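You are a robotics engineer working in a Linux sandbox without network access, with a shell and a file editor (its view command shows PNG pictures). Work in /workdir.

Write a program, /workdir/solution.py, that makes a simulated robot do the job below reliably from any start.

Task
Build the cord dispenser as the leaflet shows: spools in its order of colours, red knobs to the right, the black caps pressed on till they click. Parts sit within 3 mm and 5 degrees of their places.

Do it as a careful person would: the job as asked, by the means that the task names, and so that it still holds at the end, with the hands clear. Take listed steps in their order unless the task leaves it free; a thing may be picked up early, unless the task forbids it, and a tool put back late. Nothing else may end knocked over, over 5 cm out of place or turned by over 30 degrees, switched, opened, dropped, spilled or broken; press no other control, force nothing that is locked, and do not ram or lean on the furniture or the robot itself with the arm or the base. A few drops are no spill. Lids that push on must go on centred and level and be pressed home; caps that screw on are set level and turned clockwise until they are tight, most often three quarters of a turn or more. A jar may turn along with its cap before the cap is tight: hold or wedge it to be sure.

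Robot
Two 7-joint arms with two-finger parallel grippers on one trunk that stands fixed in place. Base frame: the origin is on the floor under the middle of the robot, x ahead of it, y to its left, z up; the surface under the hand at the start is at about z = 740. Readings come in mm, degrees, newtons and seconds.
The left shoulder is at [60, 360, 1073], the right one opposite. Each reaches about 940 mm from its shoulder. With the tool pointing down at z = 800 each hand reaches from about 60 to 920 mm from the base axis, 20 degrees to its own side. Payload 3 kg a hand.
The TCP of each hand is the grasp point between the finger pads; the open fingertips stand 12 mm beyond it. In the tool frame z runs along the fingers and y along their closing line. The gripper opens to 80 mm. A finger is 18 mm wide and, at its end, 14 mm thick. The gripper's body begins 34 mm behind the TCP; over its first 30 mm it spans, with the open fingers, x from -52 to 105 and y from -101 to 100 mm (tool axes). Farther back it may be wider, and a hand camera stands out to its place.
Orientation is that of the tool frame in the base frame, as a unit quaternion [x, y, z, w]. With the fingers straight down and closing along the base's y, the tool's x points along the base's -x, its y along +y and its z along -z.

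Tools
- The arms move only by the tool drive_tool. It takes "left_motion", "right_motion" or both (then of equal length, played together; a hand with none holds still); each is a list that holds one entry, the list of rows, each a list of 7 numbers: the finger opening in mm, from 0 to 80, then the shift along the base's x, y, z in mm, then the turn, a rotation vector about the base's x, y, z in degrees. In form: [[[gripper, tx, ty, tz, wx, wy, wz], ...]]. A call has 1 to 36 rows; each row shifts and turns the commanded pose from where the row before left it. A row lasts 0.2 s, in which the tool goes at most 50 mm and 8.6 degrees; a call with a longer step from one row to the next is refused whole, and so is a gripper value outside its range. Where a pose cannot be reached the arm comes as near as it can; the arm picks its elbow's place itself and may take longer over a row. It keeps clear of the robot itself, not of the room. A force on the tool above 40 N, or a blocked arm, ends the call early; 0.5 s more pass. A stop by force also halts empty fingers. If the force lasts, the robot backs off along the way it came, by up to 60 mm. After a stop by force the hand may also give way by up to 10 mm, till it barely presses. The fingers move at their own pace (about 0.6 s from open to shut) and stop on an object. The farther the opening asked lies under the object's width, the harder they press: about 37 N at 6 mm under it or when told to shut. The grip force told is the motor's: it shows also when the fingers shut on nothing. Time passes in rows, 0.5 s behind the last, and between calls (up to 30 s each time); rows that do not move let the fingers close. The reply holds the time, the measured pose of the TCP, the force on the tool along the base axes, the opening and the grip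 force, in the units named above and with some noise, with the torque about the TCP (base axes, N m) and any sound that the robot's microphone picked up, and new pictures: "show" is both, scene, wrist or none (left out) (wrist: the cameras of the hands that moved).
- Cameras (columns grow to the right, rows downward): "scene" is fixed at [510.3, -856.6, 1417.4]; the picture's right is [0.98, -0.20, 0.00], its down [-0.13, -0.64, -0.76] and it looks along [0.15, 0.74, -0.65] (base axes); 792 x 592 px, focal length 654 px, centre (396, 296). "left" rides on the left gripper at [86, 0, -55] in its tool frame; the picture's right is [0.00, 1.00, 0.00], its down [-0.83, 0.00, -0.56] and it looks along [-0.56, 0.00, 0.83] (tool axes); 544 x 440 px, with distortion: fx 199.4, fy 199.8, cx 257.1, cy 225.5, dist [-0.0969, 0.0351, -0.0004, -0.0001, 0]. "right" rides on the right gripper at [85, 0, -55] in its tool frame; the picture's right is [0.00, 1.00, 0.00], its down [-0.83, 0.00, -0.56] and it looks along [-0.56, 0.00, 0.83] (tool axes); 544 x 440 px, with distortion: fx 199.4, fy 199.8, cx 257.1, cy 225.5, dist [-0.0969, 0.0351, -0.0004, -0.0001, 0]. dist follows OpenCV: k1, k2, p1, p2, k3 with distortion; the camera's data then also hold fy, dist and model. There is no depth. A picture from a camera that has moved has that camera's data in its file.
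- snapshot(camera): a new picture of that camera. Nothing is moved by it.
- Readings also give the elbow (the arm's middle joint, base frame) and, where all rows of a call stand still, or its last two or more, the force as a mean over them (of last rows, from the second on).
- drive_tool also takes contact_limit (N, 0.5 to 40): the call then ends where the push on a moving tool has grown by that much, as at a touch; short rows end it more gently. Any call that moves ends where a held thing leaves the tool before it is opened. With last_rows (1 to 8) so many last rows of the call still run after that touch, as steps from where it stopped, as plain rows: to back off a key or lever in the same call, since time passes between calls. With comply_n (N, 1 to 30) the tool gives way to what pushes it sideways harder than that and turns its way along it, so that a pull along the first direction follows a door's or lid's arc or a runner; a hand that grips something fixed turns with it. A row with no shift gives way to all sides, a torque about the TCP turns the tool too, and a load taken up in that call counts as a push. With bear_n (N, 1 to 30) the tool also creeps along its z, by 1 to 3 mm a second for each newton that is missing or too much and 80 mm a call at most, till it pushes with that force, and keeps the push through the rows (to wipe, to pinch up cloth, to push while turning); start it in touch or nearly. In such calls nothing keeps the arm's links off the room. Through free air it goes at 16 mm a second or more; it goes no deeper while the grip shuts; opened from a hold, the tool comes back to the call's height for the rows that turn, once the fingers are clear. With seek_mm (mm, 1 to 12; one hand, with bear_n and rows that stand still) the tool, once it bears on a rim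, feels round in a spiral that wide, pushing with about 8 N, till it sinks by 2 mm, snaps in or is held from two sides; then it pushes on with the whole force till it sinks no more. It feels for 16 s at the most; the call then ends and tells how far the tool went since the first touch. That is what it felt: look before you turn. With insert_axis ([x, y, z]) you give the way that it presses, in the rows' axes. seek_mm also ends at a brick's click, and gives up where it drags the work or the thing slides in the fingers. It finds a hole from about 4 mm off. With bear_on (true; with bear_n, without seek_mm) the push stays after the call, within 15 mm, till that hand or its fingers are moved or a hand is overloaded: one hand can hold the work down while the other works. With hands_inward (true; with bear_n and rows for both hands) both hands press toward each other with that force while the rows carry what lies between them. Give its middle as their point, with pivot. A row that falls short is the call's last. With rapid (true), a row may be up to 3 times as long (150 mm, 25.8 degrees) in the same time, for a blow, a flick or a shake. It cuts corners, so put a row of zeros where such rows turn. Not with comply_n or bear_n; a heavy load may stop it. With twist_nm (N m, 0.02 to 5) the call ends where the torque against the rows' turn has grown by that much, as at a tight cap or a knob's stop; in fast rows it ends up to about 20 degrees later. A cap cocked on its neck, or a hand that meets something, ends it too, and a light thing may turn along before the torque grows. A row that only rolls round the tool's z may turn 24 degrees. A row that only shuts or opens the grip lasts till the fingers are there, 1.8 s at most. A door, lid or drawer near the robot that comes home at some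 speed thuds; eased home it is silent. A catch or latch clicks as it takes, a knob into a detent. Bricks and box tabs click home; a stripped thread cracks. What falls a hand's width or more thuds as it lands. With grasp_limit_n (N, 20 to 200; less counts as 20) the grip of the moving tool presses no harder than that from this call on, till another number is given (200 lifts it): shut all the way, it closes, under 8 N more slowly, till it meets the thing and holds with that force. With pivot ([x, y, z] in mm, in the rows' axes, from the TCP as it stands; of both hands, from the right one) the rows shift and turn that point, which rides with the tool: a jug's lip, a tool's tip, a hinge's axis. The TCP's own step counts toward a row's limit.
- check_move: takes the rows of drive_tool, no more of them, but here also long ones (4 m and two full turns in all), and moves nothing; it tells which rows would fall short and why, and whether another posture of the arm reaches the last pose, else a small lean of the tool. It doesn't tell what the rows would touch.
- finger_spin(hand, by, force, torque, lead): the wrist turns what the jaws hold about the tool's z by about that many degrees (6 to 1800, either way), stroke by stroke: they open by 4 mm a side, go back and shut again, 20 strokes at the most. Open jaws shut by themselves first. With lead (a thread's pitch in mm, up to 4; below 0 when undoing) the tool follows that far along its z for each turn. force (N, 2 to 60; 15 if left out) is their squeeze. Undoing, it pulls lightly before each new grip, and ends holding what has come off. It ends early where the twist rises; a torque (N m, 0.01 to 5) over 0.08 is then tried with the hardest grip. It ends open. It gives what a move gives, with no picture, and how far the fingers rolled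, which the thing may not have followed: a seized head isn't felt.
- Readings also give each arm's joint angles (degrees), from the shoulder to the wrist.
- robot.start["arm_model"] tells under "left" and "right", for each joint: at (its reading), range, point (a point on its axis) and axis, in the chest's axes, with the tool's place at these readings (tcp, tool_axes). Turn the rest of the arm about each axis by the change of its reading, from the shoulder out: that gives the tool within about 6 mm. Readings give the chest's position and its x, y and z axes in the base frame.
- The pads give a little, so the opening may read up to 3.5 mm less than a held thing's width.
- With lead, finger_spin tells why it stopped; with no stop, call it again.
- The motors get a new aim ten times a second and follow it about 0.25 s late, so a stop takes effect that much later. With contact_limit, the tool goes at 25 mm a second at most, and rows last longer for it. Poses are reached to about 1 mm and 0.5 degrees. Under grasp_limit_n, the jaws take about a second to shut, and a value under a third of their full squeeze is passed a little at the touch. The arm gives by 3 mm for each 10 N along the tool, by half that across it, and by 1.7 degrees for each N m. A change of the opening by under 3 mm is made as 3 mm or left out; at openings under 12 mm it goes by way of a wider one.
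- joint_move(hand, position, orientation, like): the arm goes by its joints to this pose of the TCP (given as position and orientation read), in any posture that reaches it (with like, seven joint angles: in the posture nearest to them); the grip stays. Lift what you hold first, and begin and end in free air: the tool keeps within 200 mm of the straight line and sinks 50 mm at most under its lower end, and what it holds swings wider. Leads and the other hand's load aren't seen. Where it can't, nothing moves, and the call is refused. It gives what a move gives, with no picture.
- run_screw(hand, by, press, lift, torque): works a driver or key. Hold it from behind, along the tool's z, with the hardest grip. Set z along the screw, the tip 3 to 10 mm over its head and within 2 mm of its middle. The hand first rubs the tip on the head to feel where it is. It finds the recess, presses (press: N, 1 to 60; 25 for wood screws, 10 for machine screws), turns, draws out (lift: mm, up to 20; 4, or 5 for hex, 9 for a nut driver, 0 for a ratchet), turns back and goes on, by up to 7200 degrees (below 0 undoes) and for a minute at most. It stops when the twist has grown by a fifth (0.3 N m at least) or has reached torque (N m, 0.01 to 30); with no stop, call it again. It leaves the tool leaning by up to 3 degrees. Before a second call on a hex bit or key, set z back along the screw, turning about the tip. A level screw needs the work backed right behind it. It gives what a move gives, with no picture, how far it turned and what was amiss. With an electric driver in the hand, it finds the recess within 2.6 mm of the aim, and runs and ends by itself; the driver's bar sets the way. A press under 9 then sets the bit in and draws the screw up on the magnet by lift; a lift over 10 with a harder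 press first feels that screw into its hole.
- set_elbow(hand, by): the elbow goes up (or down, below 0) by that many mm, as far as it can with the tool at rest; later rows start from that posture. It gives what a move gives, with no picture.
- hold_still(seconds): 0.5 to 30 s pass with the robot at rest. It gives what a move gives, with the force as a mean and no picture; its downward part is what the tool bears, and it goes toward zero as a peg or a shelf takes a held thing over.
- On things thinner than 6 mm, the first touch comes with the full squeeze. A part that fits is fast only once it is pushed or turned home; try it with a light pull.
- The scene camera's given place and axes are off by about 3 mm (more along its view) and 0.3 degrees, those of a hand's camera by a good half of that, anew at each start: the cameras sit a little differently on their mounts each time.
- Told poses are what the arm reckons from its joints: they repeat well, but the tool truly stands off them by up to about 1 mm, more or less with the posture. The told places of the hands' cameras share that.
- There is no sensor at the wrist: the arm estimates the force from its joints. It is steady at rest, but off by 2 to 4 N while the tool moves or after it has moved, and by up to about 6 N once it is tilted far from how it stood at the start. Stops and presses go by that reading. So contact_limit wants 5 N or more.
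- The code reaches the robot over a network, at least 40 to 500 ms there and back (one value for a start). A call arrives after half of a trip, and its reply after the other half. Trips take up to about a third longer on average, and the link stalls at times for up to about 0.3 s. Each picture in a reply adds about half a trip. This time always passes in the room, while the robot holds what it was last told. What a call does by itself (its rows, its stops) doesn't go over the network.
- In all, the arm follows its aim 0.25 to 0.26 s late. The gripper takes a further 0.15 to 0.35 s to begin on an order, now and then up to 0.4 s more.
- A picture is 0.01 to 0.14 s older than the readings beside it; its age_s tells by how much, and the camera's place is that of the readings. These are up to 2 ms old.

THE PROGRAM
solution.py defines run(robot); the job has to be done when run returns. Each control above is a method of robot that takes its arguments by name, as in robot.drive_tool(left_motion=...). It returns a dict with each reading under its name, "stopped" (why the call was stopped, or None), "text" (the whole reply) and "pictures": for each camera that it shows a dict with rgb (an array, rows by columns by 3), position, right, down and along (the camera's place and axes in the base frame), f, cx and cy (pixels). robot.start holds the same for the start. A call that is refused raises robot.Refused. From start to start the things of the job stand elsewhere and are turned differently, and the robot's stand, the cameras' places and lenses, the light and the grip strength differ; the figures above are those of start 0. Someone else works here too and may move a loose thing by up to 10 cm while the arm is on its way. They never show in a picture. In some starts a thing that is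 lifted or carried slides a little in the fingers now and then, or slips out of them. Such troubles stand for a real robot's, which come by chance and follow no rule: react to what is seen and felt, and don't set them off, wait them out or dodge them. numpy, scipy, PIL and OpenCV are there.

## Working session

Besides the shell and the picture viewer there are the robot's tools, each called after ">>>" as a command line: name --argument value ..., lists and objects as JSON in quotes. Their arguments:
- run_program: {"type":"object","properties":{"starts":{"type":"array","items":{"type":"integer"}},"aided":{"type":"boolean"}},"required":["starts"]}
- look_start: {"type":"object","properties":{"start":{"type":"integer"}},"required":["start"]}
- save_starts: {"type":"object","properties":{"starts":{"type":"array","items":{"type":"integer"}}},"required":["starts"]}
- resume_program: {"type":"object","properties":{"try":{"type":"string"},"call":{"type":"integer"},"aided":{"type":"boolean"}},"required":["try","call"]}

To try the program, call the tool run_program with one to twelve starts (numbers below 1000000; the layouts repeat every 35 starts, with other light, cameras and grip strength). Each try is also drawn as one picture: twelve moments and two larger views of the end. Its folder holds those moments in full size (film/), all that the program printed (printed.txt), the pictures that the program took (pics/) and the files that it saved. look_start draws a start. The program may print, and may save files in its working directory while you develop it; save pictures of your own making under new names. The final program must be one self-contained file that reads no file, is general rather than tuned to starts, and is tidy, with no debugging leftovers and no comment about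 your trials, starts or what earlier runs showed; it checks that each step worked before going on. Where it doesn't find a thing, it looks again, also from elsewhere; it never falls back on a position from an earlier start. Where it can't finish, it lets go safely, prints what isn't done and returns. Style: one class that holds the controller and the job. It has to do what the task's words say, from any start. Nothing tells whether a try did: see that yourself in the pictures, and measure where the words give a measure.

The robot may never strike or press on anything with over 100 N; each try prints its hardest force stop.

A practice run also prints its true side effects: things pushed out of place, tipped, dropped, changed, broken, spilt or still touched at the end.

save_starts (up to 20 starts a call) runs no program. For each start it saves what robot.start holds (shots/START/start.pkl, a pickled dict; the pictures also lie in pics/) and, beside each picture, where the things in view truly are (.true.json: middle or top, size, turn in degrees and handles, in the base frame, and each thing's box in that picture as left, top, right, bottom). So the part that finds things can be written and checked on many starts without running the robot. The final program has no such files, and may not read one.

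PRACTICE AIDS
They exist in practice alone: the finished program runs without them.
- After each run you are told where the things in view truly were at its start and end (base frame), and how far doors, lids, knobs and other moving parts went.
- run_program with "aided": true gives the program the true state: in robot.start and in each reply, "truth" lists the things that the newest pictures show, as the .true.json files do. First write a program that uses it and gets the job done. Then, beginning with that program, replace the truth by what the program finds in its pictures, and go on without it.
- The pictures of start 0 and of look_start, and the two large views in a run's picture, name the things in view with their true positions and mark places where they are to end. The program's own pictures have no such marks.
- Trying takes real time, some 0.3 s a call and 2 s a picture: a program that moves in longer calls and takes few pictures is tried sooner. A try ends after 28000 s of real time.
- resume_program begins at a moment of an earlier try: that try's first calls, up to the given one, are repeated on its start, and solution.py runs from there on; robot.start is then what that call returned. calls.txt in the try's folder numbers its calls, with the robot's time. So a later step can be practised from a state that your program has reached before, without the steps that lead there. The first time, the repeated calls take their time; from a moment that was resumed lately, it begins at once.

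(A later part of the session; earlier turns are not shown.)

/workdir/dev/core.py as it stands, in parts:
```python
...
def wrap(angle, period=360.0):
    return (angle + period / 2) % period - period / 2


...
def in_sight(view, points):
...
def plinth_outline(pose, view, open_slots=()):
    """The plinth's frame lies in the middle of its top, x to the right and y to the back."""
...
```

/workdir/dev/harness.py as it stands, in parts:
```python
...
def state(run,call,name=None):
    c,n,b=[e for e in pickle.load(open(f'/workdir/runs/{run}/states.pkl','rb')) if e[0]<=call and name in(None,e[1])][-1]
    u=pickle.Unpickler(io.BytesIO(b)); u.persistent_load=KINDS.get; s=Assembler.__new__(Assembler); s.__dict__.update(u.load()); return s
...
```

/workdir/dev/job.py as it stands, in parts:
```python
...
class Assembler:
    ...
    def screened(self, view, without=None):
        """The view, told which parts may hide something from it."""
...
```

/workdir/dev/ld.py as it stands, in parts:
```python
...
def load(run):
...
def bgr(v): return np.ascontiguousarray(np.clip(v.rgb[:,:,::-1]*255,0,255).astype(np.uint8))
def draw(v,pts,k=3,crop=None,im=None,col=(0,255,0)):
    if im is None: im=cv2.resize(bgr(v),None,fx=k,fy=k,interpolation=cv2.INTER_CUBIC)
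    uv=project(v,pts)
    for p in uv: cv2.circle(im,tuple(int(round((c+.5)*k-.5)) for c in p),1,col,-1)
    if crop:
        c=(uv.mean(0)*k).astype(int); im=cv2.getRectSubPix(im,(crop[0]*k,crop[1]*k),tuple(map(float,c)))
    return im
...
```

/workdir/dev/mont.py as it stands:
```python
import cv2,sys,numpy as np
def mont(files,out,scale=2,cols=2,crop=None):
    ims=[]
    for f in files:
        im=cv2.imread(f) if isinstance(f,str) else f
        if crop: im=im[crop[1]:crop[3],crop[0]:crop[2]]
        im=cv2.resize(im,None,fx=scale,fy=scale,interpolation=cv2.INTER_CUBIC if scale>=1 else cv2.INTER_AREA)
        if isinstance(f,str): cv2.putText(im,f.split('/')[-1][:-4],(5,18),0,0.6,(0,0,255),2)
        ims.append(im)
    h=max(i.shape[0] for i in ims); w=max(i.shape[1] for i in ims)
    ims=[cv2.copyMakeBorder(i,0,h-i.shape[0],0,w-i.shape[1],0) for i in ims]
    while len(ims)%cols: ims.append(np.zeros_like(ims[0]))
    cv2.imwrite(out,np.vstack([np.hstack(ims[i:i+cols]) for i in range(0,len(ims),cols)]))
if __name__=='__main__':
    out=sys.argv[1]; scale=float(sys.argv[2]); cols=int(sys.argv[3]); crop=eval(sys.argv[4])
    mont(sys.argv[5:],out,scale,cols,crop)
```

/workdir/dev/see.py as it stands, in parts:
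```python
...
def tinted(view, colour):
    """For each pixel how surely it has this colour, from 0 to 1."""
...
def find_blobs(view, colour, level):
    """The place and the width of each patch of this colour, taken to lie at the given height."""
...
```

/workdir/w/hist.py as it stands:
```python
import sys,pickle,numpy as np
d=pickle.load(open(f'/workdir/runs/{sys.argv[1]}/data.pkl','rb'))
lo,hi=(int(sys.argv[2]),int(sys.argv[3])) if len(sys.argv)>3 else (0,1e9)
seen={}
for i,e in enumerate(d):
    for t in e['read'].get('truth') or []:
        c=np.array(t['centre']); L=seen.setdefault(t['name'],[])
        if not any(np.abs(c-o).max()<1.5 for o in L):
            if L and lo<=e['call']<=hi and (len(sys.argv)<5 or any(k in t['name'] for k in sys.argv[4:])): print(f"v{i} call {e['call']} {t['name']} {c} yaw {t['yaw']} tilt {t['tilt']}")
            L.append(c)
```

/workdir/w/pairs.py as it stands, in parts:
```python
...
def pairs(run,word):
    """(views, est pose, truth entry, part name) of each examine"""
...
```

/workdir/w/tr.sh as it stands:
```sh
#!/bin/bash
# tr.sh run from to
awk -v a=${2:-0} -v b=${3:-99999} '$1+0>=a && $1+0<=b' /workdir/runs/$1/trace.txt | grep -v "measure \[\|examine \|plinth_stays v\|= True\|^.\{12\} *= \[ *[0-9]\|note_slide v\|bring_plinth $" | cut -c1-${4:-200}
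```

```bash
cd /workdir; w/tr.sh 025_start1 0 224 170
```

```text
   0    0.0 find_parts 
   0    0.0  survey 0
   3    7.8   = [v0 v1 v2]
   3    7.8 read_order 
   4   16.3 set_cheek right cheek
   4   16.3  see_plinth right
   8   27.8   = [v4 v5 v6] plinth [ 746.8  -82.7  768.  -109. ] true-est [ 0.2 -0.3 -0. ] 
   8   27.8  fetch right cheek [right left] [[73.5  0.  13.7 90.   0.   0. ]]
   8   27.8   locate right cheek
  10   33.8    =  [ 784.1 -319.7  781.4   -0.7    0.     0. ] true-est [-0.1 -0.3 -0.4] yaw -91.0 tilt 0
  10   33.8   close_on right cheek plan(right [ 0.  0. 11.  0.  8.  0.] at [ 784.1 -319.7  792.4   -0.7    8.     0. ] cost 15)
  17   47.2    =  w 8.9
  18   48.4   = right
  19   52.0   measure_slide v9 -> [[ -1.3   0.  -10.6   0.   -8.1   0. ] 0.93]
  19   52.0   =  held-gripped [0. 0. 0. 0. 0. 0.] true-est [0.1 0.1 0.5] yaw -109.0 tilt 0
  19   52.0  ease_in right [ 722.6 -152.1  792.4  -19.     8.1    0. ]
  22   57.8  let_go [ 722.8 -152.2  781.7  -19.     0.     0. ] [73.5  0.  13.7 90.   0.   0. ]
  23   61.4  see_plinth right
  25   67.6   = [v10 v11] plinth [ 746.8  -82.1  767.7 -109.1] true-est [0.2 0.1 0.1] 
  25   67.6  cheek_stands right cheek [v10 v11]
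  26   69.8  close_on right cheek plan(right [ 0.  0. 11.  0.  8.  0.] at [ 722.8 -151.6  792.4  -19.1    8.     0. ] cost 15)
  29   76.2   =  w 8.9
  31   82.8  set_cheek right cheek
  31   82.8   see_plinth right
  33   89.0    = [v13 v14] plinth [678.8 -34.1 767.9 -91. ] true-est [0.2 0.1 0. ] 
  33   89.0   cheek_stands right cheek [v13 v14]
  33   89.0 set_cheek left cheek
  33   89.0  fetch left cheek [right left] [[-73.5   0.   13.7  90.    0.    0. ]]
  33   89.0   locate left cheek
  35   95.9    =  [ 782.3 -399.7  781.    -0.7    0.     0. ] true-est [-0.3 -0.3 -0. ] yaw -91.0 tilt 0
  35   95.9   close_on left cheek plan(right [ 0.  0. 11.  0.  8.  0.] at [ 782.3 -399.7  792.    -0.7    8.     0. ] cost 13)
  39  105.5    =  w 8.9
  40  106.7   = right
  41  113.3   measure_slide v17 -> [[ -1.4   0.  -11.2   0.   -8.    0. ] 0.89]
  41  113.3   =  held-gripped [ 0.  0.  0.  0. -0.  0.] true-est [-0.3 -0.7  0.3] yaw -91.0 tilt 0
  41  113.3  ease_in right [680.   39.4 792.9  -1.    8.    0. ]
  44  119.4  let_go [680.2  39.4 781.6  -1.    0.    0. ] [-73.5   0.   13.7  90.    0.    0. ]
  45  122.6  see_plinth right
  47  128.8   = [v18 v19] plinth [678.8 -34.1 767.7 -91. ] true-est [0.2 0.1 0. ] 
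  47  128.8  cheek_stands left cheek [v18 v19]
  47  128.8 set_spool green spool
  47  128.8  see_plinth left
  51  141.8   = [v20 v21 v22] plinth [679.7 -33.9 768.1 -90.7] true-est [-0.7 -0.1 -0.3] 
  51  141.8  fetch green spool [left right] [[-45.7  28.   14.5   0.    0.    0. ]]
  51  141.8   locate green spool
  53  147.8    =  [704.8 130.9 765.4  90.4   0.    0. ] true-est [-0.9 -0.2 -0.4] yaw 0.0 tilt 90
  53  147.8   close_on green spool plan(left [0. 0. 6. 0. 0. 0.] at [704.8 130.9 771.4 -89.6   0.    0. ] cost 2)
  58  156.5    =  w 28.1
  59  157.7   = left
  60  161.7   =  held-gripped [0. 0. 0. 0. 0. 0.] true-est [ 0.5 -0.8 -0.7] yaw 8.0 tilt 90
  63  167.1  let_go [708.3  12.2 782.6 -90.7   0.    0. ] [-46.4  28.   14.5   0.    0.    0. ]
  64  170.1  see_plinth left
  66  175.1   = [v26 v27] plinth [679.6 -33.9 768.1 -90.7] true-est [-0.6 -0.1 -0.3] green [-45.2  28.   14.5   0. ]
  66  175.1 set_spool purple spool
  66  175.1  fetch purple spool [left right] [[45.7 28.  14.5  0.   0.   0. ]]
  66  175.1   locate purple spool
  68  181.5    survey 0
  71  190.2     = [v30 v31 v32]
  73  200.2    survey 1
  76  209.5     = [v35 v36 v37]
  78  219.6    survey 2
  81  229.1     = [v40 v41 v42]
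  83  239.5    =  [767.  210.9 765.3  90.3   0.    0. ] true-est [-0.9 -0.  -0.3] yaw 0.0 tilt 90
  83  239.5   locate red spool
  85  246.2    =  [766.8 130.8 765.4  90.5   0.    0. ] true-est [-0.8 -0.1 -0.4] yaw 0.0 tilt 90
  85  246.2   locate orange spool
  87  253.2    =  [705.  211.2 764.2  91.1   0.    0. ] true-est [-1.2  0.1  0.8] yaw 0.0 tilt 90
  87  253.2   locate yellow spool
  89  259.9    =  [829.1 131.6 765.2  92.2   0.    0. ] true-est [-1.6  0.2 -0.2] yaw 0.0 tilt 90
  89  259.9   locate blue spool
  91  267.0    survey 0
  94  275.9     = [v53 v54 v55]
  96  286.3    survey 1
  99  295.6     = [v58 v59 v60]
 101  306.0    survey 2
 104  315.6     = [v63 v64 v65]
 106  325.9    =  [829. 211. 765.  90.   0.   0.] true-est [-1. -0. -0.] yaw 0.0 tilt 90
 106  325.9   locate second cap
 108  332.5     facing_bore left [644.8 210.1 760.8  92.    0.    0. ]
 109  334.6    =  [644.8 210.1 760.8 272.    0.    0. ] true-est [ 0.  -0.8  0.2] yaw 180.0 tilt 90
 109  334.6   close_on purple spool plan(left [0. 0. 6. 0. 0. 0.] at [767.  210.9 771.3 -89.7   0.    0. ] cost 2)
 114  343.6    =  w 27.8
 115  344.8   = left
 117  352.6   =  held-gripped [ 0.  0.  0.  0. -0.  0.] true-est [ 1.3 -0.7  0.3] yaw -3.0 tilt 90
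 121  359.3  let_go [707.  -80.6 782.6 -90.7   0.    0. ] [46.4 28.  14.5  0.   0.   0. ]
 122  362.2  see_plinth left
 124  367.3   = [v72 v73] plinth [679.5 -34.  768.  -90.8] true-est [-0.5 -0.  -0.2] green [-45.3  28.   14.5   0. ] purple [46.4 28.  14.5  0. ]
 124  367.3 set_spool blue spool
 124  367.3  fetch blue spool [left right] [[ 0.  28.  14.5  0.   0.   0. ]]
 124  367.3   locate blue spool
 126  374.0    =  [829.4 210.6 765.2  90.3   0.    0. ] true-est [-0.6  0.4 -0.2] yaw 0.0 tilt 90
 126  374.0   close_on blue spool plan(left [0. 0. 6. 0. 0. 0.] at [829.4 210.6 771.2 -89.7   0.    0. ] cost 2)
 129  380.4    =  w 27.8
 130  381.7   = left
 131  386.5   =  held-gripped [ 0.  0.  0.  0. -0.  0.] true-est [ 1.2 -0.9  0.7] yaw 1.0 tilt 90
 134  391.9  let_go [707.5 -34.9 782.5 -90.8   0.    0. ] [ 0.5 28.  14.5  0.   0.   0. ]
 135  395.1  see_plinth left
 137  400.1   = [v77 v78] plinth [679.5 -33.9 768.2 -90.8] true-est [-0.5 -0.1 -0.2] green [-45.2  28.   14.5   0. ] blue [ 1.2 28.  14.5  0. ] purple [46.3 28.  14.5  0.
 137  400.1 set_spool red spool
 137  400.1  fetch red spool [left right] [[-45.7 -28.   14.5   0.    0.    0. ]]
 137  400.1   locate red spool
 139  407.6    =  [767.2 130.8 765.   90.7   0.    0. ] true-est [-0.8  0.2 -0. ] yaw 0.0 tilt 90
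 139  407.6   close_on red spool plan(left [0. 0. 6. 0. 0. 0.] at [767.2 130.8 771.  -89.3   0.    0. ] cost 2)
 143  415.4    =  w 28.1
 144  416.6   = left
 145  420.6   =  held-gripped [ 0.  0.  0.  0. -0.  0.] true-est [ 0.5 -0.2  0.6] yaw -10.0 tilt 90
 148  426.1  let_go [652.2  12.9 782.7 -90.8   0.    0. ] [-46.4 -28.   14.5   0.    0.    0. ]
 149  429.0  see_plinth left
 151  434.1   = [v82 v83] plinth [679.5 -33.9 768.1 -90.8] true-est [-0.5 -0.1 -0.2] red [-45.6 -28.   14.5   0. ] green [-45.3  28.   14.5   0. ] blue [ 1.1 28.  14.5  0
 151  434.1 set_spool orange spool
 151  434.1  fetch orange spool [left right] [[  0.  -28.   14.5   0.    0.    0. ]]
 151  434.1   locate orange spool
 153  441.8    =  [706.2 210.8 765.3  91.8   0.    0. ] true-est [-0.7  1.2  0.7] yaw 0.0 tilt 90
 153  441.8   close_on orange spool plan(left [0. 0. 6. 0. 0. 0.] at [706.2 210.8 771.3 -88.2   0.    0. ] cost 2)
 159  452.1    =  w 27.8
 160  453.2   = left
 161  458.1   =  held-gripped [ 0.  0.  0.  0. -0.  0.] true-est [0.5 0.1 0.9] yaw 14.0 tilt 91
 165  464.7  let_go [651.5 -32.8 782.6 -90.8   0.    0. ] [ -0.7 -28.   14.5   0.    0.    0. ]
 166  467.7  see_plinth left
 168  472.7   = [v87 v88] plinth [679.5 -33.9 768.2 -90.8] true-est [-0.5 -0.1 -0.2] red [-45.6 -28.   14.5   0. ] orange [ -0.  -28.   14.5   0. ] green [-45.3  28.   14
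 168  472.7 set_spool yellow spool
 168  472.7  fetch yellow spool [left right] [[ 45.7 -28.   14.5   0.    0.    0. ]]
 168  472.7   locate yellow spool
 170  480.4    =  [829.8 131.4 765.   91.8   0.    0. ] true-est [-1.4  0.8  1. ] yaw 0.0 tilt 90
 170  480.4   close_on yellow spool plan(left [0. 0. 6. 0. 0. 0.] at [829.1 131.4 771.  -88.2   0.    6. ] cost 8)
 176  490.8    =  w 27.8
 177  492.0   = left
 178  497.1   =  held-gripped [ 0.  0.  0.  0. -0.  0.] true-est [ 0.8 -0.1  3.5] yaw -17.0 tilt 89
 181  502.5  let_go [650.9 -79.2 782.7 -90.8   0.    0. ] [ 45.6 -28.   14.5   0.    0.    0. ]
 182  505.2  see_plinth left
 184  510.3   = [v92 v93] plinth [679.4 -34.  768.1 -90.8] true-est [-0.4 -0.  -0.2] red [-45.6 -28.   14.5   0. ] orange [  0.  -28.   14.5   0. ] yellow [ 46.7 -28.   1
 184  510.3 set_rod first rod
 184  510.3  see_plinth right
 187  523.0   = [v94 v95] plinth [679.  -34.  768.  -91.1] true-est [-0.   0.   0.1] red [-45.1 -28.   14.5   0. ] orange [  0.3 -28.   14.5   0. ] yellow [ 47.1 -28.   1
 187  523.0  locate first rod
 189  531.7   =  [ 630.8 -442.8  766.6   89.3    0.     0. ] true-est [-0.2 -0.1  0.4] yaw 179.0 tilt 90
 189  531.7  fetch first rod [right] [[ 88.8 -28.   13.9 180.    0.    0. ] [295.8 -28.   13.9 180.    0.    0. ]]
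 189  531.7   close_on first rod plan(right [ -7.   0.   3. 180. -50.   0.] at [ 630.7 -449.8  769.6  -90.7  -50.     0. ] cost 59)
 197  549.1    =  w 18.9
 198  550.4   = right
 198  550.4  back_plinth first rod
 198  550.4   put_finger left [-78.30 -28.00 29.90]
 202  561.0   = False
 202  561.0  SETBACK the plinth has been moved
 202  561.0 recover 
 202  561.0  set_down [ 630.8 -442.8  766.6   89.3    0.     0. ]
 203  564.3    measure_slide v100 -> [[  -1.8    0.1   -6.8 -180.2  -50.     0. ] 0.86]
 203  564.3    =  held-gripped [-0.  -0.1 -0.  -0.1 -0.   0.1] true-est [-0.1 -0.1  0.7] yaw -180.0 tilt 90
 205  568.4   let_go [ 630.8 -442.8  766.6   89.3    0.     0. ]
 208  575.1 set_rod first rod
 208  575.1  see_plinth left
 210  581.0   = [v101 v102] plinth [679.4 -33.9 768.2 -90.8] true-est [-0.4 -0.1 -0.2] red [-45.6 -28.   14.5   0. ] orange [ -0.1 -28.   14.5   0. ] yellow [ 46.5 -28.  
 210  581.0  see_plinth right
 213  595.4   = [v103 v104] plinth [678.7 -34.1 767.9 -91.1] true-est [0.3 0.1 0.1] red [-45.4 -28.   14.5   0. ] orange [  0.2 -28.   14.5   0. ] yellow [ 47.  -28.   14
 213  595.4  locate first rod
 215  602.7   =  [ 630.8 -442.6  766.6   89.3    0.     0. ] true-est [-0.4 -0.2  0.4] yaw 179.0 tilt 90
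 215  602.7  fetch first rod [right] [[ 88.8 -28.   13.9 180.    0.    0. ] [295.8 -28.   13.9 180.    0.    0. ]]
 215  602.7   close_on first rod plan(right [ -7.   0.   3. 180. -50.   0.] at [ 630.7 -449.6  769.6  -90.7  -50.     0. ] cost 59)
 219  615.4    =  w 18.9
 220  616.5   = right
 220  616.5  back_plinth first rod
 220  616.5   put_finger left [-78.30 -28.00 29.90]
 224  627.2   = False
 224  627.2  SETBACK the plinth has been moved
 224  627.2 recover 
 224  627.2  set_down [ 630.8 -442.6  766.6   89.3    0.     0. ]
  File "/workdir/dev/harness.py", line 88, in g
    r=f(s,*a,**k); x=s.after(name,a)
  File "/workdir/dev/job.py", line 332, in set_rod
    raise Setback("the plinth has been moved")
job.Setback: the plinth has been moved

During handling of the above exception, another exception occurred:

Traceback (most recent call last):
  File "/workdir/dev/harness.py", line 100, in run
    try: s.build()
         ~~~~~~~^^
  File "/workdir/dev/job.py", line 147, in build
    self.persist(step, *arguments)
    ~~~~~~~~~~~~^^^^^^^^^^^^^^^^^^
  File "/workdir/dev/job.py", line 160, in persist
    return step(*arguments)
  File "/workdir/dev/harness.py", line 93, in g
    if len(s.events)>6: raise RuntimeError('too many setbacks')
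                        ^^^^^^^^^^^^^^^^^^^^^^^^^^^^^^^^^^^^^^^
RuntimeError: too many setbacks
```

```bash
cd /workdir; w/tr.sh 025_start3 165 232 190
```

```text
 166  482.3   = [v66 v67] plinth [ 615.7 -166.6  768.2  -90.9] true-est [ 0.3 -0.4 -0.1] red [-47.1 -28.   14.5   0. ] green [-45.9  28.   14.5   0. ] blue [ 0.9 28.  14.5  0. ] purple [46.9
 166  482.3 set_spool orange spool
 166  482.3  fetch orange spool [left right] [[  0.  -28.   14.5   0.    0.    0. ]]
 166  482.3   locate orange spool
 168  490.8    =  [706.  61. 765.  92.   0.   0.] true-est [-1.9  1.1  0. ] yaw 0.0 tilt 90
 168  490.8   close_on orange spool plan(left [0. 0. 6. 0. 0. 0.] at [706.  61. 771. -88.   0.   0.] cost 1)
 173  501.0    =  w 28.0
 174  502.4   = left
 175  507.7   =  held-gripped [0. 0. 0. 0. 0. 0.] true-est [ 2.1 -0.7  1.1] yaw -3.0 tilt 90
 178  514.0  let_go [ 587.7 -165.2  782.7  -90.9    0.     0. ] [ -1.  -28.   14.5   0.    0.    0. ]
 179  517.3  see_plinth left
 181  523.0   = [v71 v72] plinth [ 615.7 -166.7  768.1  -90.9] true-est [ 0.3 -0.3 -0.1] red [-47.1 -28.   14.5   0. ] orange [  0.2 -28.   14.5   0. ] green [-46.   28.   14.5   0. ] blue [
 181  523.0 set_spool yellow spool
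 181  523.0  fetch yellow spool [left right] [[ 45.7 -28.   14.5   0.    0.    0. ]]
 181  523.0   locate yellow spool
 183  532.0    =  [829.8 -17.5 764.9  93.6   0.    0. ] true-est [-2.5  1.   1.1] yaw -180.0 tilt 90
 183  532.0   close_on yellow spool plan(right [ 0.  0.  4. 90.  0.  0.] at [828.1 -17.6 768.6   3.6  25.    0. ] cost 31)
 188  547.9    =  w 44.7
 189  549.3   set_down [766.7 -18.7 765.1  90.7   0.    0. ]
 190  552.7    note_slide None
 190  552.7     =  held-gripped [ 0.  0.  0.  0.  0. -0.] true-est [0.  0.9 0.2] yaw 2.0 tilt 90
 193  558.2    let_go [766.7 -18.7 765.1  90.7   0.    0. ]
 194  561.4   locate yellow spool
 197  573.4    =  [769.1 -19.4 762.3  88.    0.    0. ] true-est [0.3 1.1 3.7] yaw 1.0 tilt 90
 197  573.4   close_on yellow spool plan(left [0. 0. 6. 0. 0. 0.] at [768.2 -19.3 768.3 -92.    0.    8. ] cost 9)
 202  583.0      left [768.  -19.2 770.5 -91.6  -0.1   8. ] F [2.3, -1.0, -0.7] w 32.2 stopped in row 1 (left hand): the force on the tool passed its limit a 
 202  583.0    SETBACK the left hand was stopped: stopped in row 1 (left hand): the force on the tool passed its limit at 40 N (the readings are from after the stop); the commanded pose is n
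 202  583.0 recover 
 205  589.2 see_plinth left
 207  595.3  = [v77 v78] plinth [ 615.8 -166.7  768.1  -90.9] true-est [ 0.2 -0.3 -0.1] red [-47.1 -28.   14.5   0. ] orange [  0.2 -28.   14.5   0. ] green [-45.8  28.   14.5   0. ] blue [ 
 207  595.3 set_spool yellow spool
 207  595.3  fetch yellow spool [left right] [[ 45.7 -28.   14.5   0.    0.    0. ]]
 207  595.3   locate yellow spool
 209  603.8    =  [770.5 -19.2 763.8  88.9   0.    0. ] true-est [-0.8  0.4  2.2] yaw -1.0 tilt 90
 209  603.8   close_on yellow spool plan(left [0. 0. 6. 0. 0. 0.] at [769.6 -19.2 769.7 -91.1   0.    8. ] cost 9)
 215  615.8    =  w 27.9
 216  617.2   = left
 217  622.5   =  held-gripped [ 0.  0.  0.  0. -0.  0.] true-est [-0.6 -0.2  6.9] yaw -2.0 tilt 89
 222  630.9    left [ 586.8 -211.6  809.5  -90.8   -0.2    0.2] F [-1.1, -1.1, -2.5] w 27.9 stopped in row 6 (left hand): the force on the tool changed by as much 
 224  634.7    left [ 587.3 -210.4  808.4  -90.8    0.1   -0.1] F [-0.6, -1.1, -2.5] w 28.0 stopped in row 7 (left hand): the force on the tool changed by as much 
 230  644.4    left [ 587.7 -212.8  807.4  -90.8    0.1   -0.1] F [-0.1, -1.3, -1.4] w 28.0 stopped in row 7 (left hand): the force on the tool changed by as much 
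```

```bash
cd /workdir; grep -n "measure \[" runs/025_start1/trace.txt | cut -c1-140 | sed -n 14,45p; cat w/pairs.py; cat > w/t1.py <<'E'
import sys; sys.path.insert(0,'/workdir/dev')
from ld import *
d=load('025_start1')
mont([bgr(d[i]['v']) for i in (28,29,45,46,99)],'w/a.png',cols=3) if 0 else None
cv2.imwrite('w/a.png',np.vstack([np.hstack([bgr(d[i]['v']) for i in r]) for r in ((28,29),(46,99))]))
E
python w/t1.py
```

```text
78:  53  147.8     measure [v23 v24] -> [[704.8 130.9 765.4  90.4   0.    0. ] 0.72]
96:  68  181.5     measure [v28 v29] -> [[768.6 208.9 764.   89.8   0.    0. ] 0.00]
98:  71  190.2     measure [v31] -> [[767.4 210.7 764.   89.3   0.    0. ] 0.85]
101:  73  200.2     measure [v33 v34] -> [[768.2 208.5 764.    0.    0.    0. ] 0.00]
103:  76  209.5     measure [v36] -> [[768.2 211.  764.   88.6   0.    0. ] 0.89]
106:  78  219.6     measure [v38 v39] -> [[768.8 208.8 764.    0.    0.    0. ] 0.00]
108:  81  229.1     measure [v41] -> [[767.1 211.1 764.   89.4   0.    0. ] 0.80]
109:  81  229.1     measure [v41] -> [[808.3 209.9 765.7 135.    0.    0. ] 0.33]
112:  83  239.5     measure [v43 v44] -> [[767.  210.9 765.3  90.3   0.    0. ] 0.67]
117:  85  246.2     measure [v45 v46] -> [[766.8 130.8 765.4  90.5   0.    0. ] 0.80]
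122:  87  253.2     measure [v47 v48] -> [[705.  211.2 764.2  91.1   0.    0. ] 0.59]
127:  89  259.9     measure [v49 v50] -> [[829.1 131.6 765.2  92.2   0.    0. ] 0.74]
132:  91  267.0     measure [v51 v52] -> [[830.9 209.1 764.   91.3   0.    0. ] 0.00]
134:  94  275.9     measure [v54] -> [[830.2 211.3 764.   89.7   0.    0. ] 0.85]
137:  96  286.3     measure [v56 v57] -> [[830.7 208.6 764.    0.    0.    0. ] 0.00]
139:  99  295.6     measure [v59] -> [[830.9 211.9 764.   91.2   0.    0. ] 0.91]
142: 101  306.0     measure [v61 v62] -> [[830.5 209.1 764.    0.    0.    0. ] 0.00]
144: 104  315.6     measure [v64] -> [[829.9 211.3 764.   89.    0.    0. ] 0.83]
145: 104  315.6     measure [v64] -> [[827.  188.4 764.    0.    0.    0. ] 0.00]
146: 104  315.6     measure [v64] -> [[644.6 129.5 763.8  90.8   0.    0. ] 0.80]
149: 106  325.9     measure [v66 v67] -> [[829. 211. 765.  90.   0.   0.] 0.78]
154: 108  332.5     measure [v68 v69] -> [[644.8 210.1 760.8  92.    0.    0. ] 0.89]
174: 126  374.0     measure [v74 v75] -> [[829.4 210.6 765.2  90.3   0.    0. ] 0.72]
192: 139  407.6     measure [v79 v80] -> [[767.2 130.8 765.   90.7   0.    0. ] 0.80]
210: 153  441.8     measure [v84 v85] -> [[706.2 210.8 765.3  91.8   0.    0. ] 0.65]
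228: 170  480.4     measure [v89 v90] -> [[829.8 131.4 765.   91.8   0.    0. ] 0.72]
247: 189  531.7    measure [v96 v97] -> [[ 630.8 -442.8  766.6   89.3    0.     0. ] 0.98]
275: 215  602.7    measure [v105 v106] -> [[ 630.8 -442.6  766.6   89.3    0.     0. ] 1.00]
303: 237  670.0    measure [v114 v115] -> [[ 631.  -442.4  766.6   89.4    0.     0. ] 1.00]
331: 262  740.2    measure [v123 v124] -> [[ 631.7 -442.4  766.6   88.7    0.     0. ] 1.00]
359: 287  809.5    measure [v132 v133] -> [[ 631.5 -442.   766.6   88.3    0.     0. ] 1.00]
387: 312  881.0    measure [v141 v142] -> [[ 632.  -441.9  766.6   89.2    0.     0. ] 1.00]
import sys; sys.path.insert(0,'/workdir/dev')
from ld import *
NAMES=dict(cherry='red',canary='yellow',iris='purple',fern='green',cobalt='blue',tangerine='orange')
import re
def pairs(run,word):
    """(views, est pose, truth entry, part name) of each examine"""
    d=None; name=None
    for l in open(f'/workdir/runs/{run}/trace.txt'):
        m=re.search(r'examine (\w+) (\w+)',l)
        if m: name=m[1],m[2]
        m=re.search(r'measure \[v(\d+) v(\d+)\] -> \[\[(.*?)\] (.*?)\]',l)
        if m and name[1]==word:
            d=d or load(run); i,j=int(m[1]),int(m[2]); est=np.array(m[3].split(),float)
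            key={'rod':'spool rod','cap':'rod cap','cheek':'dispenser cheek'}.get(word) or {v:k for k,v in NAMES.items()}[name[0]]+' cord spool'
            c=point_on(est,(85,0,0)) if word=='rod' else est[:3]
            T=[t for t in d[j]['truth']+d[i]['truth'] if t['name']==key]
            if T: yield [d[i]['v'],d[j]['v']],est,min(T,key=lambda t:distance(np.array(t['centre']),c)),name[0],float(m[4]),(i,j)
```

View /workdir/w/a.png

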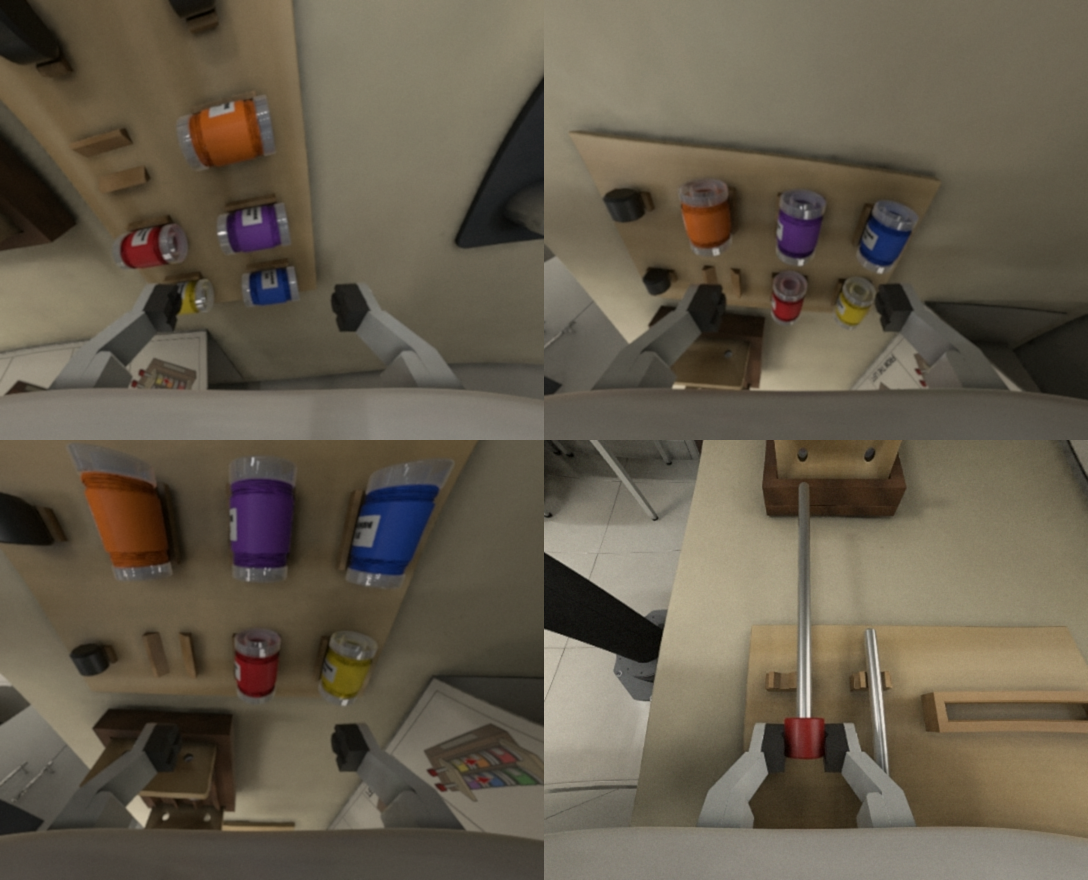

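```bash
cd /workdir; cat > w/t1.py <<'E'
import sys; sys.path.insert(0,'/workdir/dev')
from ld import *
from harness import state
d=load('025_start1')
for i,c in ((28,'purple'),(29,'purple'),(33,'purple'),(34,'purple'),(43,'purple'),(44,'purple'),(51,'blue'),(52,'blue')):
    print(i,[(p.round(0),round(w,1)) for p,w in find_blobs(d[i]['v'],c,764) if w>8])
s=state('025_start1',198); s.reading=d[99]['read']
for i in (98,99):
  v=d[i]['v']
  for blocks in (0,1):
    if blocks: s.screened(v)
    pose,score=fit([v],lambda pose,view: plinth_outline(pose,view,[]),s.plinth,[3,3,0,2,0,0],widths=(5,3,2))
    o=plinth_outline(s.plinth,v,[]); keep=(o[:,10]>0)&in_sight(v,o[:,:3])
    print(i,blocks,pose-s.plinth,score,keep.sum())
ims=[]
for i in (98,99):
    v=d[i]['v'];o=plinth_outline(s.plinth,v,[]); keep=(o[:,10]>0)&in_sight(v,o[:,:3])
    ims.append(draw(v,o[keep,:3],2)[:600,250:850])
cv2.imwrite('w/a.png',np.hstack(ims))
E
python w/t1.py
```

```text
28 [(array([769., 209., 764.]), np.float64(30.7))]
29 [(array([768., 202., 764.]), np.float64(27.5))]
33 [(array([768., 209., 764.]), np.float64(30.6))]
34 [(array([767., 202., 764.]), np.float64(27.9))]
43 [(array([769., 208., 764.]), np.float64(30.6))]
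44 [(array([767., 202., 764.]), np.float64(27.7))]
51 [(array([831., 209., 764.]), np.float64(30.8))]
52 [(array([830., 202., 764.]), np.float64(27.8))]
98 0 [0.7 0.6 0.  0.4 0.  0. ] 0.7446808510638298 93
98 1 [0.7 0.7 0.  0.4 0.  0. ] 0.921875 63
99 0 [-0.1 -3.8  0.  -0.   0.   0. ] 0.8333333333333334 53
99 1 [-0.1 -3.8  0.  -0.   0.   0. ] 0.8653846153846154 51
```

View /workdir/w/a.png

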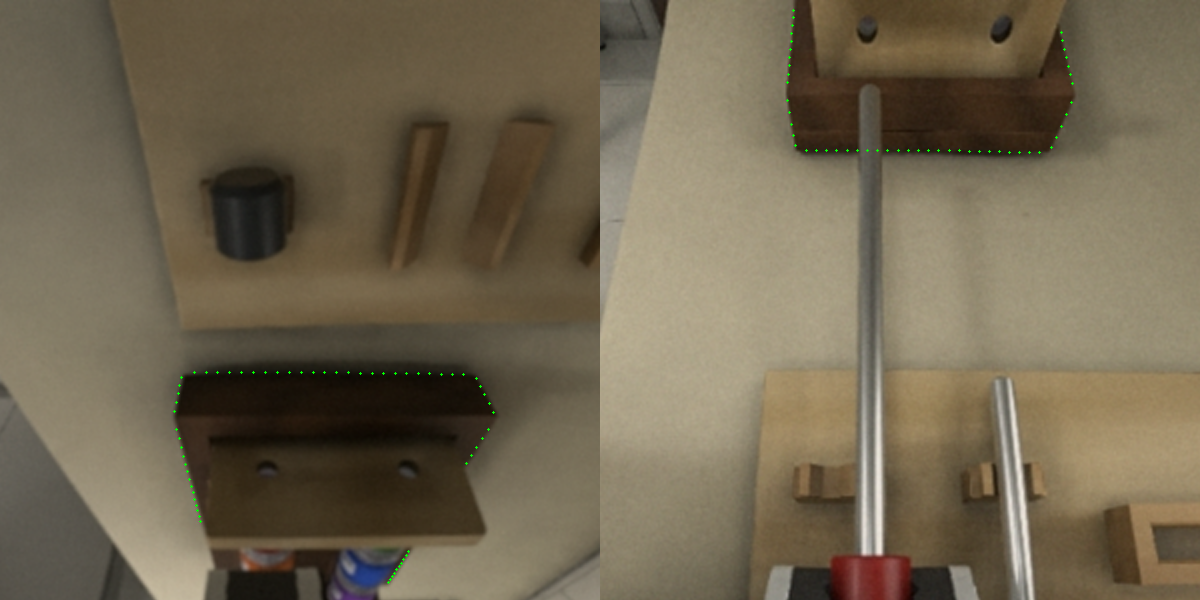

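```bash
cd /workdir; head -22 runs/025_start1/trace.txt | cut -c1-150; cat > w/t1.py <<'E'
import sys; sys.path.insert(0,'/workdir/dev')
from ld import *
from harness import state
s=state('025_start1',10)
for p in s.parts: print(p.name,p.pose,p.lost,p.rough)
d=load('025_start1')
for i in range(3):
    print(i,[(p.round(0),round(w,1)) for p,w in find_blobs(d[i]['v'],'black',764) if 8<w<30])
v=d[1]['v']
cv2.imwrite('w/a.png',np.hstack([bgr(v),cv2.cvtColor((tinted(v,'black')*255).astype(np.uint8),cv2.COLOR_GRAY2BGR)]))
E
python w/t1.py
```

```text
   0    0.0 find_parts 
   0    0.0  survey 0
   3    7.8   = [v0 v1 v2]
   3    7.8  measure [v1] -> [[768.4 131.1 764.   90.3   0.    0. ] 0.91]
   3    7.8  measure [v1] -> [[706.2 210.6 764.   87.8   0.    0. ] 0.78]
   3    7.8  measure [v1] -> [[822.2 131.3 764.   -0.2   0.    0. ] 0.85]
   3    7.8  measure [v1] -> [[705.8 130.9 764.   89.5   0.    0. ] 0.89]
   3    7.8  measure [v1] -> [[830.7 211.5 764.   91.3   0.    0. ] 0.85]
   3    7.8  measure [v1] -> [[768.  211.1 764.   89.8   0.    0. ] 0.85]
   3    7.8  measure [v0] -> [[ 630.7 -442.7  766.6   88.7    0.     0. ] 1.00]
   3    7.8  measure [v0] -> [[ 686.2 -444.   766.6   88.4    0.     0. ] 1.00]
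   3    7.8  measure [v1] -> [[762.8 206.6 762.2   5.8   0.    0. ] 0.46]
   3    7.8  measure [v1] -> [[710.2 112.5 764.3  -1.9   0.    0. ] 0.00]
   3    7.8  measure [v1] -> [[644.9 209.5 763.6  89.1   0.    0. ] 1.00]
   3    7.8 read_order 
   4   16.3 set_cheek right cheek
   4   16.3  see_plinth right
   8   27.8   = [v4 v5 v6] plinth [ 746.8  -82.7  768.  -109. ] true-est [ 0.2 -0.3 -0. ] 
   8   27.8  fetch right cheek [right left] [[73.5  0.  13.7 90.   0.   0. ]]
   8   27.8   locate right cheek
   8   27.8    examine right cheek [ 784.4 -321.9  781.    -2.     0.     0. ]
  10   33.8     measure [v7 v8] -> [[ 784.1 -319.7  781.4   -0.7    0.     0. ] 0.60]
the right cheek [ 784.1 -319.7  781.4   -0.7    0.     0. ] False False
the left cheek [ 781.6 -401.9  781.    -2.     0.     0. ] False True
the red spool [768.4 131.1 764.   90.3   0.    0. ] False True
the orange spool [706.2 210.6 764.   87.8   0.    0. ] False True
the yellow spool [822.2 131.3 764.   -0.2   0.    0. ] False True
the green spool [705.8 130.9 764.   89.5   0.    0. ] False True
the blue spool [830.7 211.5 764.   91.3   0.    0. ] False True
the purple spool [768.  211.1 764.   89.8   0.    0. ] False True
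the first rod [ 630.7 -442.7  766.6   88.7    0.     0. ] False True
the second rod [ 686.2 -444.   766.6   88.4    0.     0. ] False True
the first cap [762.8 206.6 762.2   5.8   0.    0. ] False True
the second cap [644.9 209.5 763.6  89.1   0.    0. ] False True
0 [(array([1023.,   40.,  764.]), np.float64(11.6)), (array([1008.,  142.,  764.]), np.float64(16.3)), (array([988.,  -8., 764.]), np.float64(11.6)), (array([801., -15., 764.]), np.float64(10.1)), (array([774.,  -6., 764.]), np.float64(9.0)), (array([ 759., -160.,  764.]), np.float64(10.5)), (array([745.,   4., 764.]), np.float64(9.2)), (array([ 725., -149.,  764.]), np.float64(11.2)), (array([ 686., -136.,  764.]), np.float64(8.0)), (array([ 569., -664.,  764.]), np.float64(11.3))]
1 [(array([1025.,  -63.,  764.]), np.float64(12.4)), (array([1019.,   51.,  764.]), np.float64(21.3)), (array([993.,  69., 764.]), np.float64(10.5)), (array([903.,  80., 764.]), np.float64(11.6)), (array([815., 211., 764.]), np.float64(11.6)), (array([753., 211., 764.]), np.float64(12.2)), (array([ 722., -153.,  764.]), np.float64(26.3)), (array([646., 210., 764.]), np.float64(17.8)), (array([645., 131., 764.]), np.float64(17.2)), (array([ 704., -222.,  764.]), np.float64(26.2))]
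2 [(array([1058.,  -79.,  764.]), np.float64(21.8)), (array([1023.,  -14.,  764.]), np.float64(14.5)), (array([990., -39., 764.]), np.float64(14.4)), (array([966., -62., 764.]), np.float64(8.5)), (array([828., 204., 764.]), np.float64(25.9)), (array([768., 114., 764.]), np.float64(10.9)), (array([768., 197., 764.]), np.float64(20.6)), (array([753., 210., 764.]), np.float64(8.2)), (array([706., 198., 764.]), np.float64(9.2)), (array([707., 113., 764.]), np.float64(18.0)), (array([ 688., -416.,  764.]), np.float64(17.4)), (array([645., 128., 764.]), np.float64(18.9)), (array([645., 207., 764.]), np.float64(19.7)), (array([ 634., -423.,  764.]), np.float64(16.1))]
```

View /workdir/w/a.png

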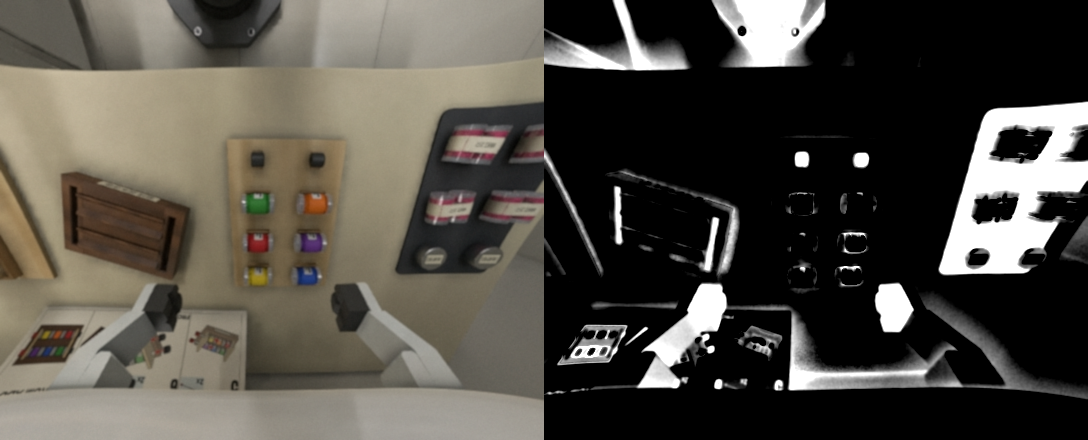

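```bash
cd /workdir; cat > w/t2.py <<'E'
import sys; sys.path.insert(0,'/workdir/w')
from pairs import *
import collections
R=collections.defaultdict(list)
for run in [f'023_start{i}' for i in range(1,9)]+['025_start1','025_start3']:
    for views,est,t,name,score,ij in pairs(run,'spool'):
        if score<0.4: continue
        e=est[:3]-t['centre']
        R[name].append([*e,wrap(est[3]-t['yaw']-90,180),score])
for k,v in R.items():
    v=np.array(v); print(k,len(v),'mean',np.median(v,0),'sd',v.std(0),'max',np.abs(v).max(0))
E
python w/t2.py
```

```text
green 11 mean [-0.2   0.2   0.1   0.4   0.78] sd [0.39 0.57 0.63 0.13 0.05] max [0.7  1.3  1.2  0.6  0.85]
purple 14 mean [-0.05  0.95  0.    0.3   0.73] sd [0.32 0.59 0.46 0.31 0.07] max [0.6 1.6 1.1 0.7 0.8]
blue 27 mean [ 0.1   0.5  -0.3   0.5   0.76] sd [ 0.38  0.8   0.71 14.61  0.06] max [ 1.3   2.2   1.9  76.6   0.93]
orange 15 mean [ 0.6   1.2  -0.2   1.6   0.65] sd [0.51 0.65 0.64 0.48 0.05] max [1.6 2.  1.2 2.2 0.7]
red 15 mean [0.  0.6 0.  0.7 0.8] sd [0.38 0.64 0.56 0.32 0.04] max [0.8  1.8  1.   0.9  0.85]
yellow 48 mean [0.55 0.1  0.25 0.95 0.79] sd [0.75 0.93 1.09 1.19 0.08] max [2.5  2.5  3.7  3.6  0.87]
```

```bash
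cd /workdir; python w/hist.py 025_start3 0 240 "spool board" canary; w/tr.sh 025_start3 222 256 200 | head -40
```

```text
v60 call 145 canary cord spool [827. -20. 765.] yaw -180.0 tilt 90
v70 call 175 spool board [742.  20. 749.] yaw -90.0 tilt 0
v75 call 196 canary cord spool [768. -19. 766.] yaw 1.0 tilt 90
v77 call 206 canary cord spool [770. -20. 766.] yaw -1.0 tilt 90
v77 call 206 spool board [745.  18. 749.] yaw -91.0 tilt 0
v81 call 217 canary cord spool [ 586. -211.  839.] yaw -2.0 tilt 89
v81 call 217 spool board [748.  18. 749.] yaw -90.0 tilt 0
 222  630.9    left [ 586.8 -211.6  809.5  -90.8   -0.2    0.2] F [-1.1, -1.1, -2.5] w 27.9 stopped in row 6 (left hand): the force on the tool changed by as much 
 224  634.7    left [ 587.3 -210.4  808.4  -90.8    0.1   -0.1] F [-0.6, -1.1, -2.5] w 28.0 stopped in row 7 (left hand): the force on the tool changed by as much 
 230  644.4    left [ 587.7 -212.8  807.4  -90.8    0.1   -0.1] F [-0.1, -1.3, -1.4] w 28.0 stopped in row 7 (left hand): the force on the tool changed by as much 
 234  651.3    left [ 588.3 -209.3  808.8  -90.8    0.2    0. ] F [-1.9, -0.9, -0.5] w 28.0 stopped in row 7 (left hand): the force on the tool changed by as much 
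 239  660.3  let_go [ 587.1 -212.   782.6  -90.9    0.     0. ] [ 45.8 -28.   14.5   0.    0.    0. ]
 240  663.4  see_plinth left
 242  669.0   = [v82 v83] plinth [ 615.6 -166.6  768.1  -90.9] true-est [ 0.4 -0.4 -0.1] red [-47.  -28.   14.5   0. ] orange [  0.4 -28.   14.5   0. ] yellow [ 47.  -28.   14.5   0. ] green [-45.7  2
 242  669.0 set_rod first rod
 242  669.0  see_plinth right
 245  682.0   = [v84 v85] plinth [ 615.4 -166.7  768.2  -90.7] true-est [ 0.6 -0.3 -0.3] red [-46.4 -28.   14.5   0. ] orange [  0.6 -28.   14.5   0. ] yellow [ 47.3 -28.   14.5   0. ] green [-45.   2
 245  682.0  locate first rod
 247  691.0   =  [ 627.2 -582.8  766.6   79.5    0.     0. ] true-est [0.1 0.8 0.4] yaw 170.0 tilt 90
 247  691.0  fetch first rod [right] [[ 88.8 -28.   13.9 180.    0.    0. ] [295.8 -28.   13.9 180.    0.    0. ]]
 247  691.0   close_on first rod plan(right [ -7.   0.   3. 180. -50.   0.] at [ 625.9 -589.7  769.6 -100.5  -50.     0. ] cost 59)
 251  704.5    =  w 18.8
 252  705.9   = right
 252  705.9  back_plinth first rod
 252  705.9   put_finger left [-78.30 -28.00 29.90]
 256  717.7   = False
 256  717.7  SETBACK the plinth has been moved
 256  717.7 recover 
 256  717.7  set_down [ 627.2 -582.8  766.6   79.5    0.     0. ]
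```

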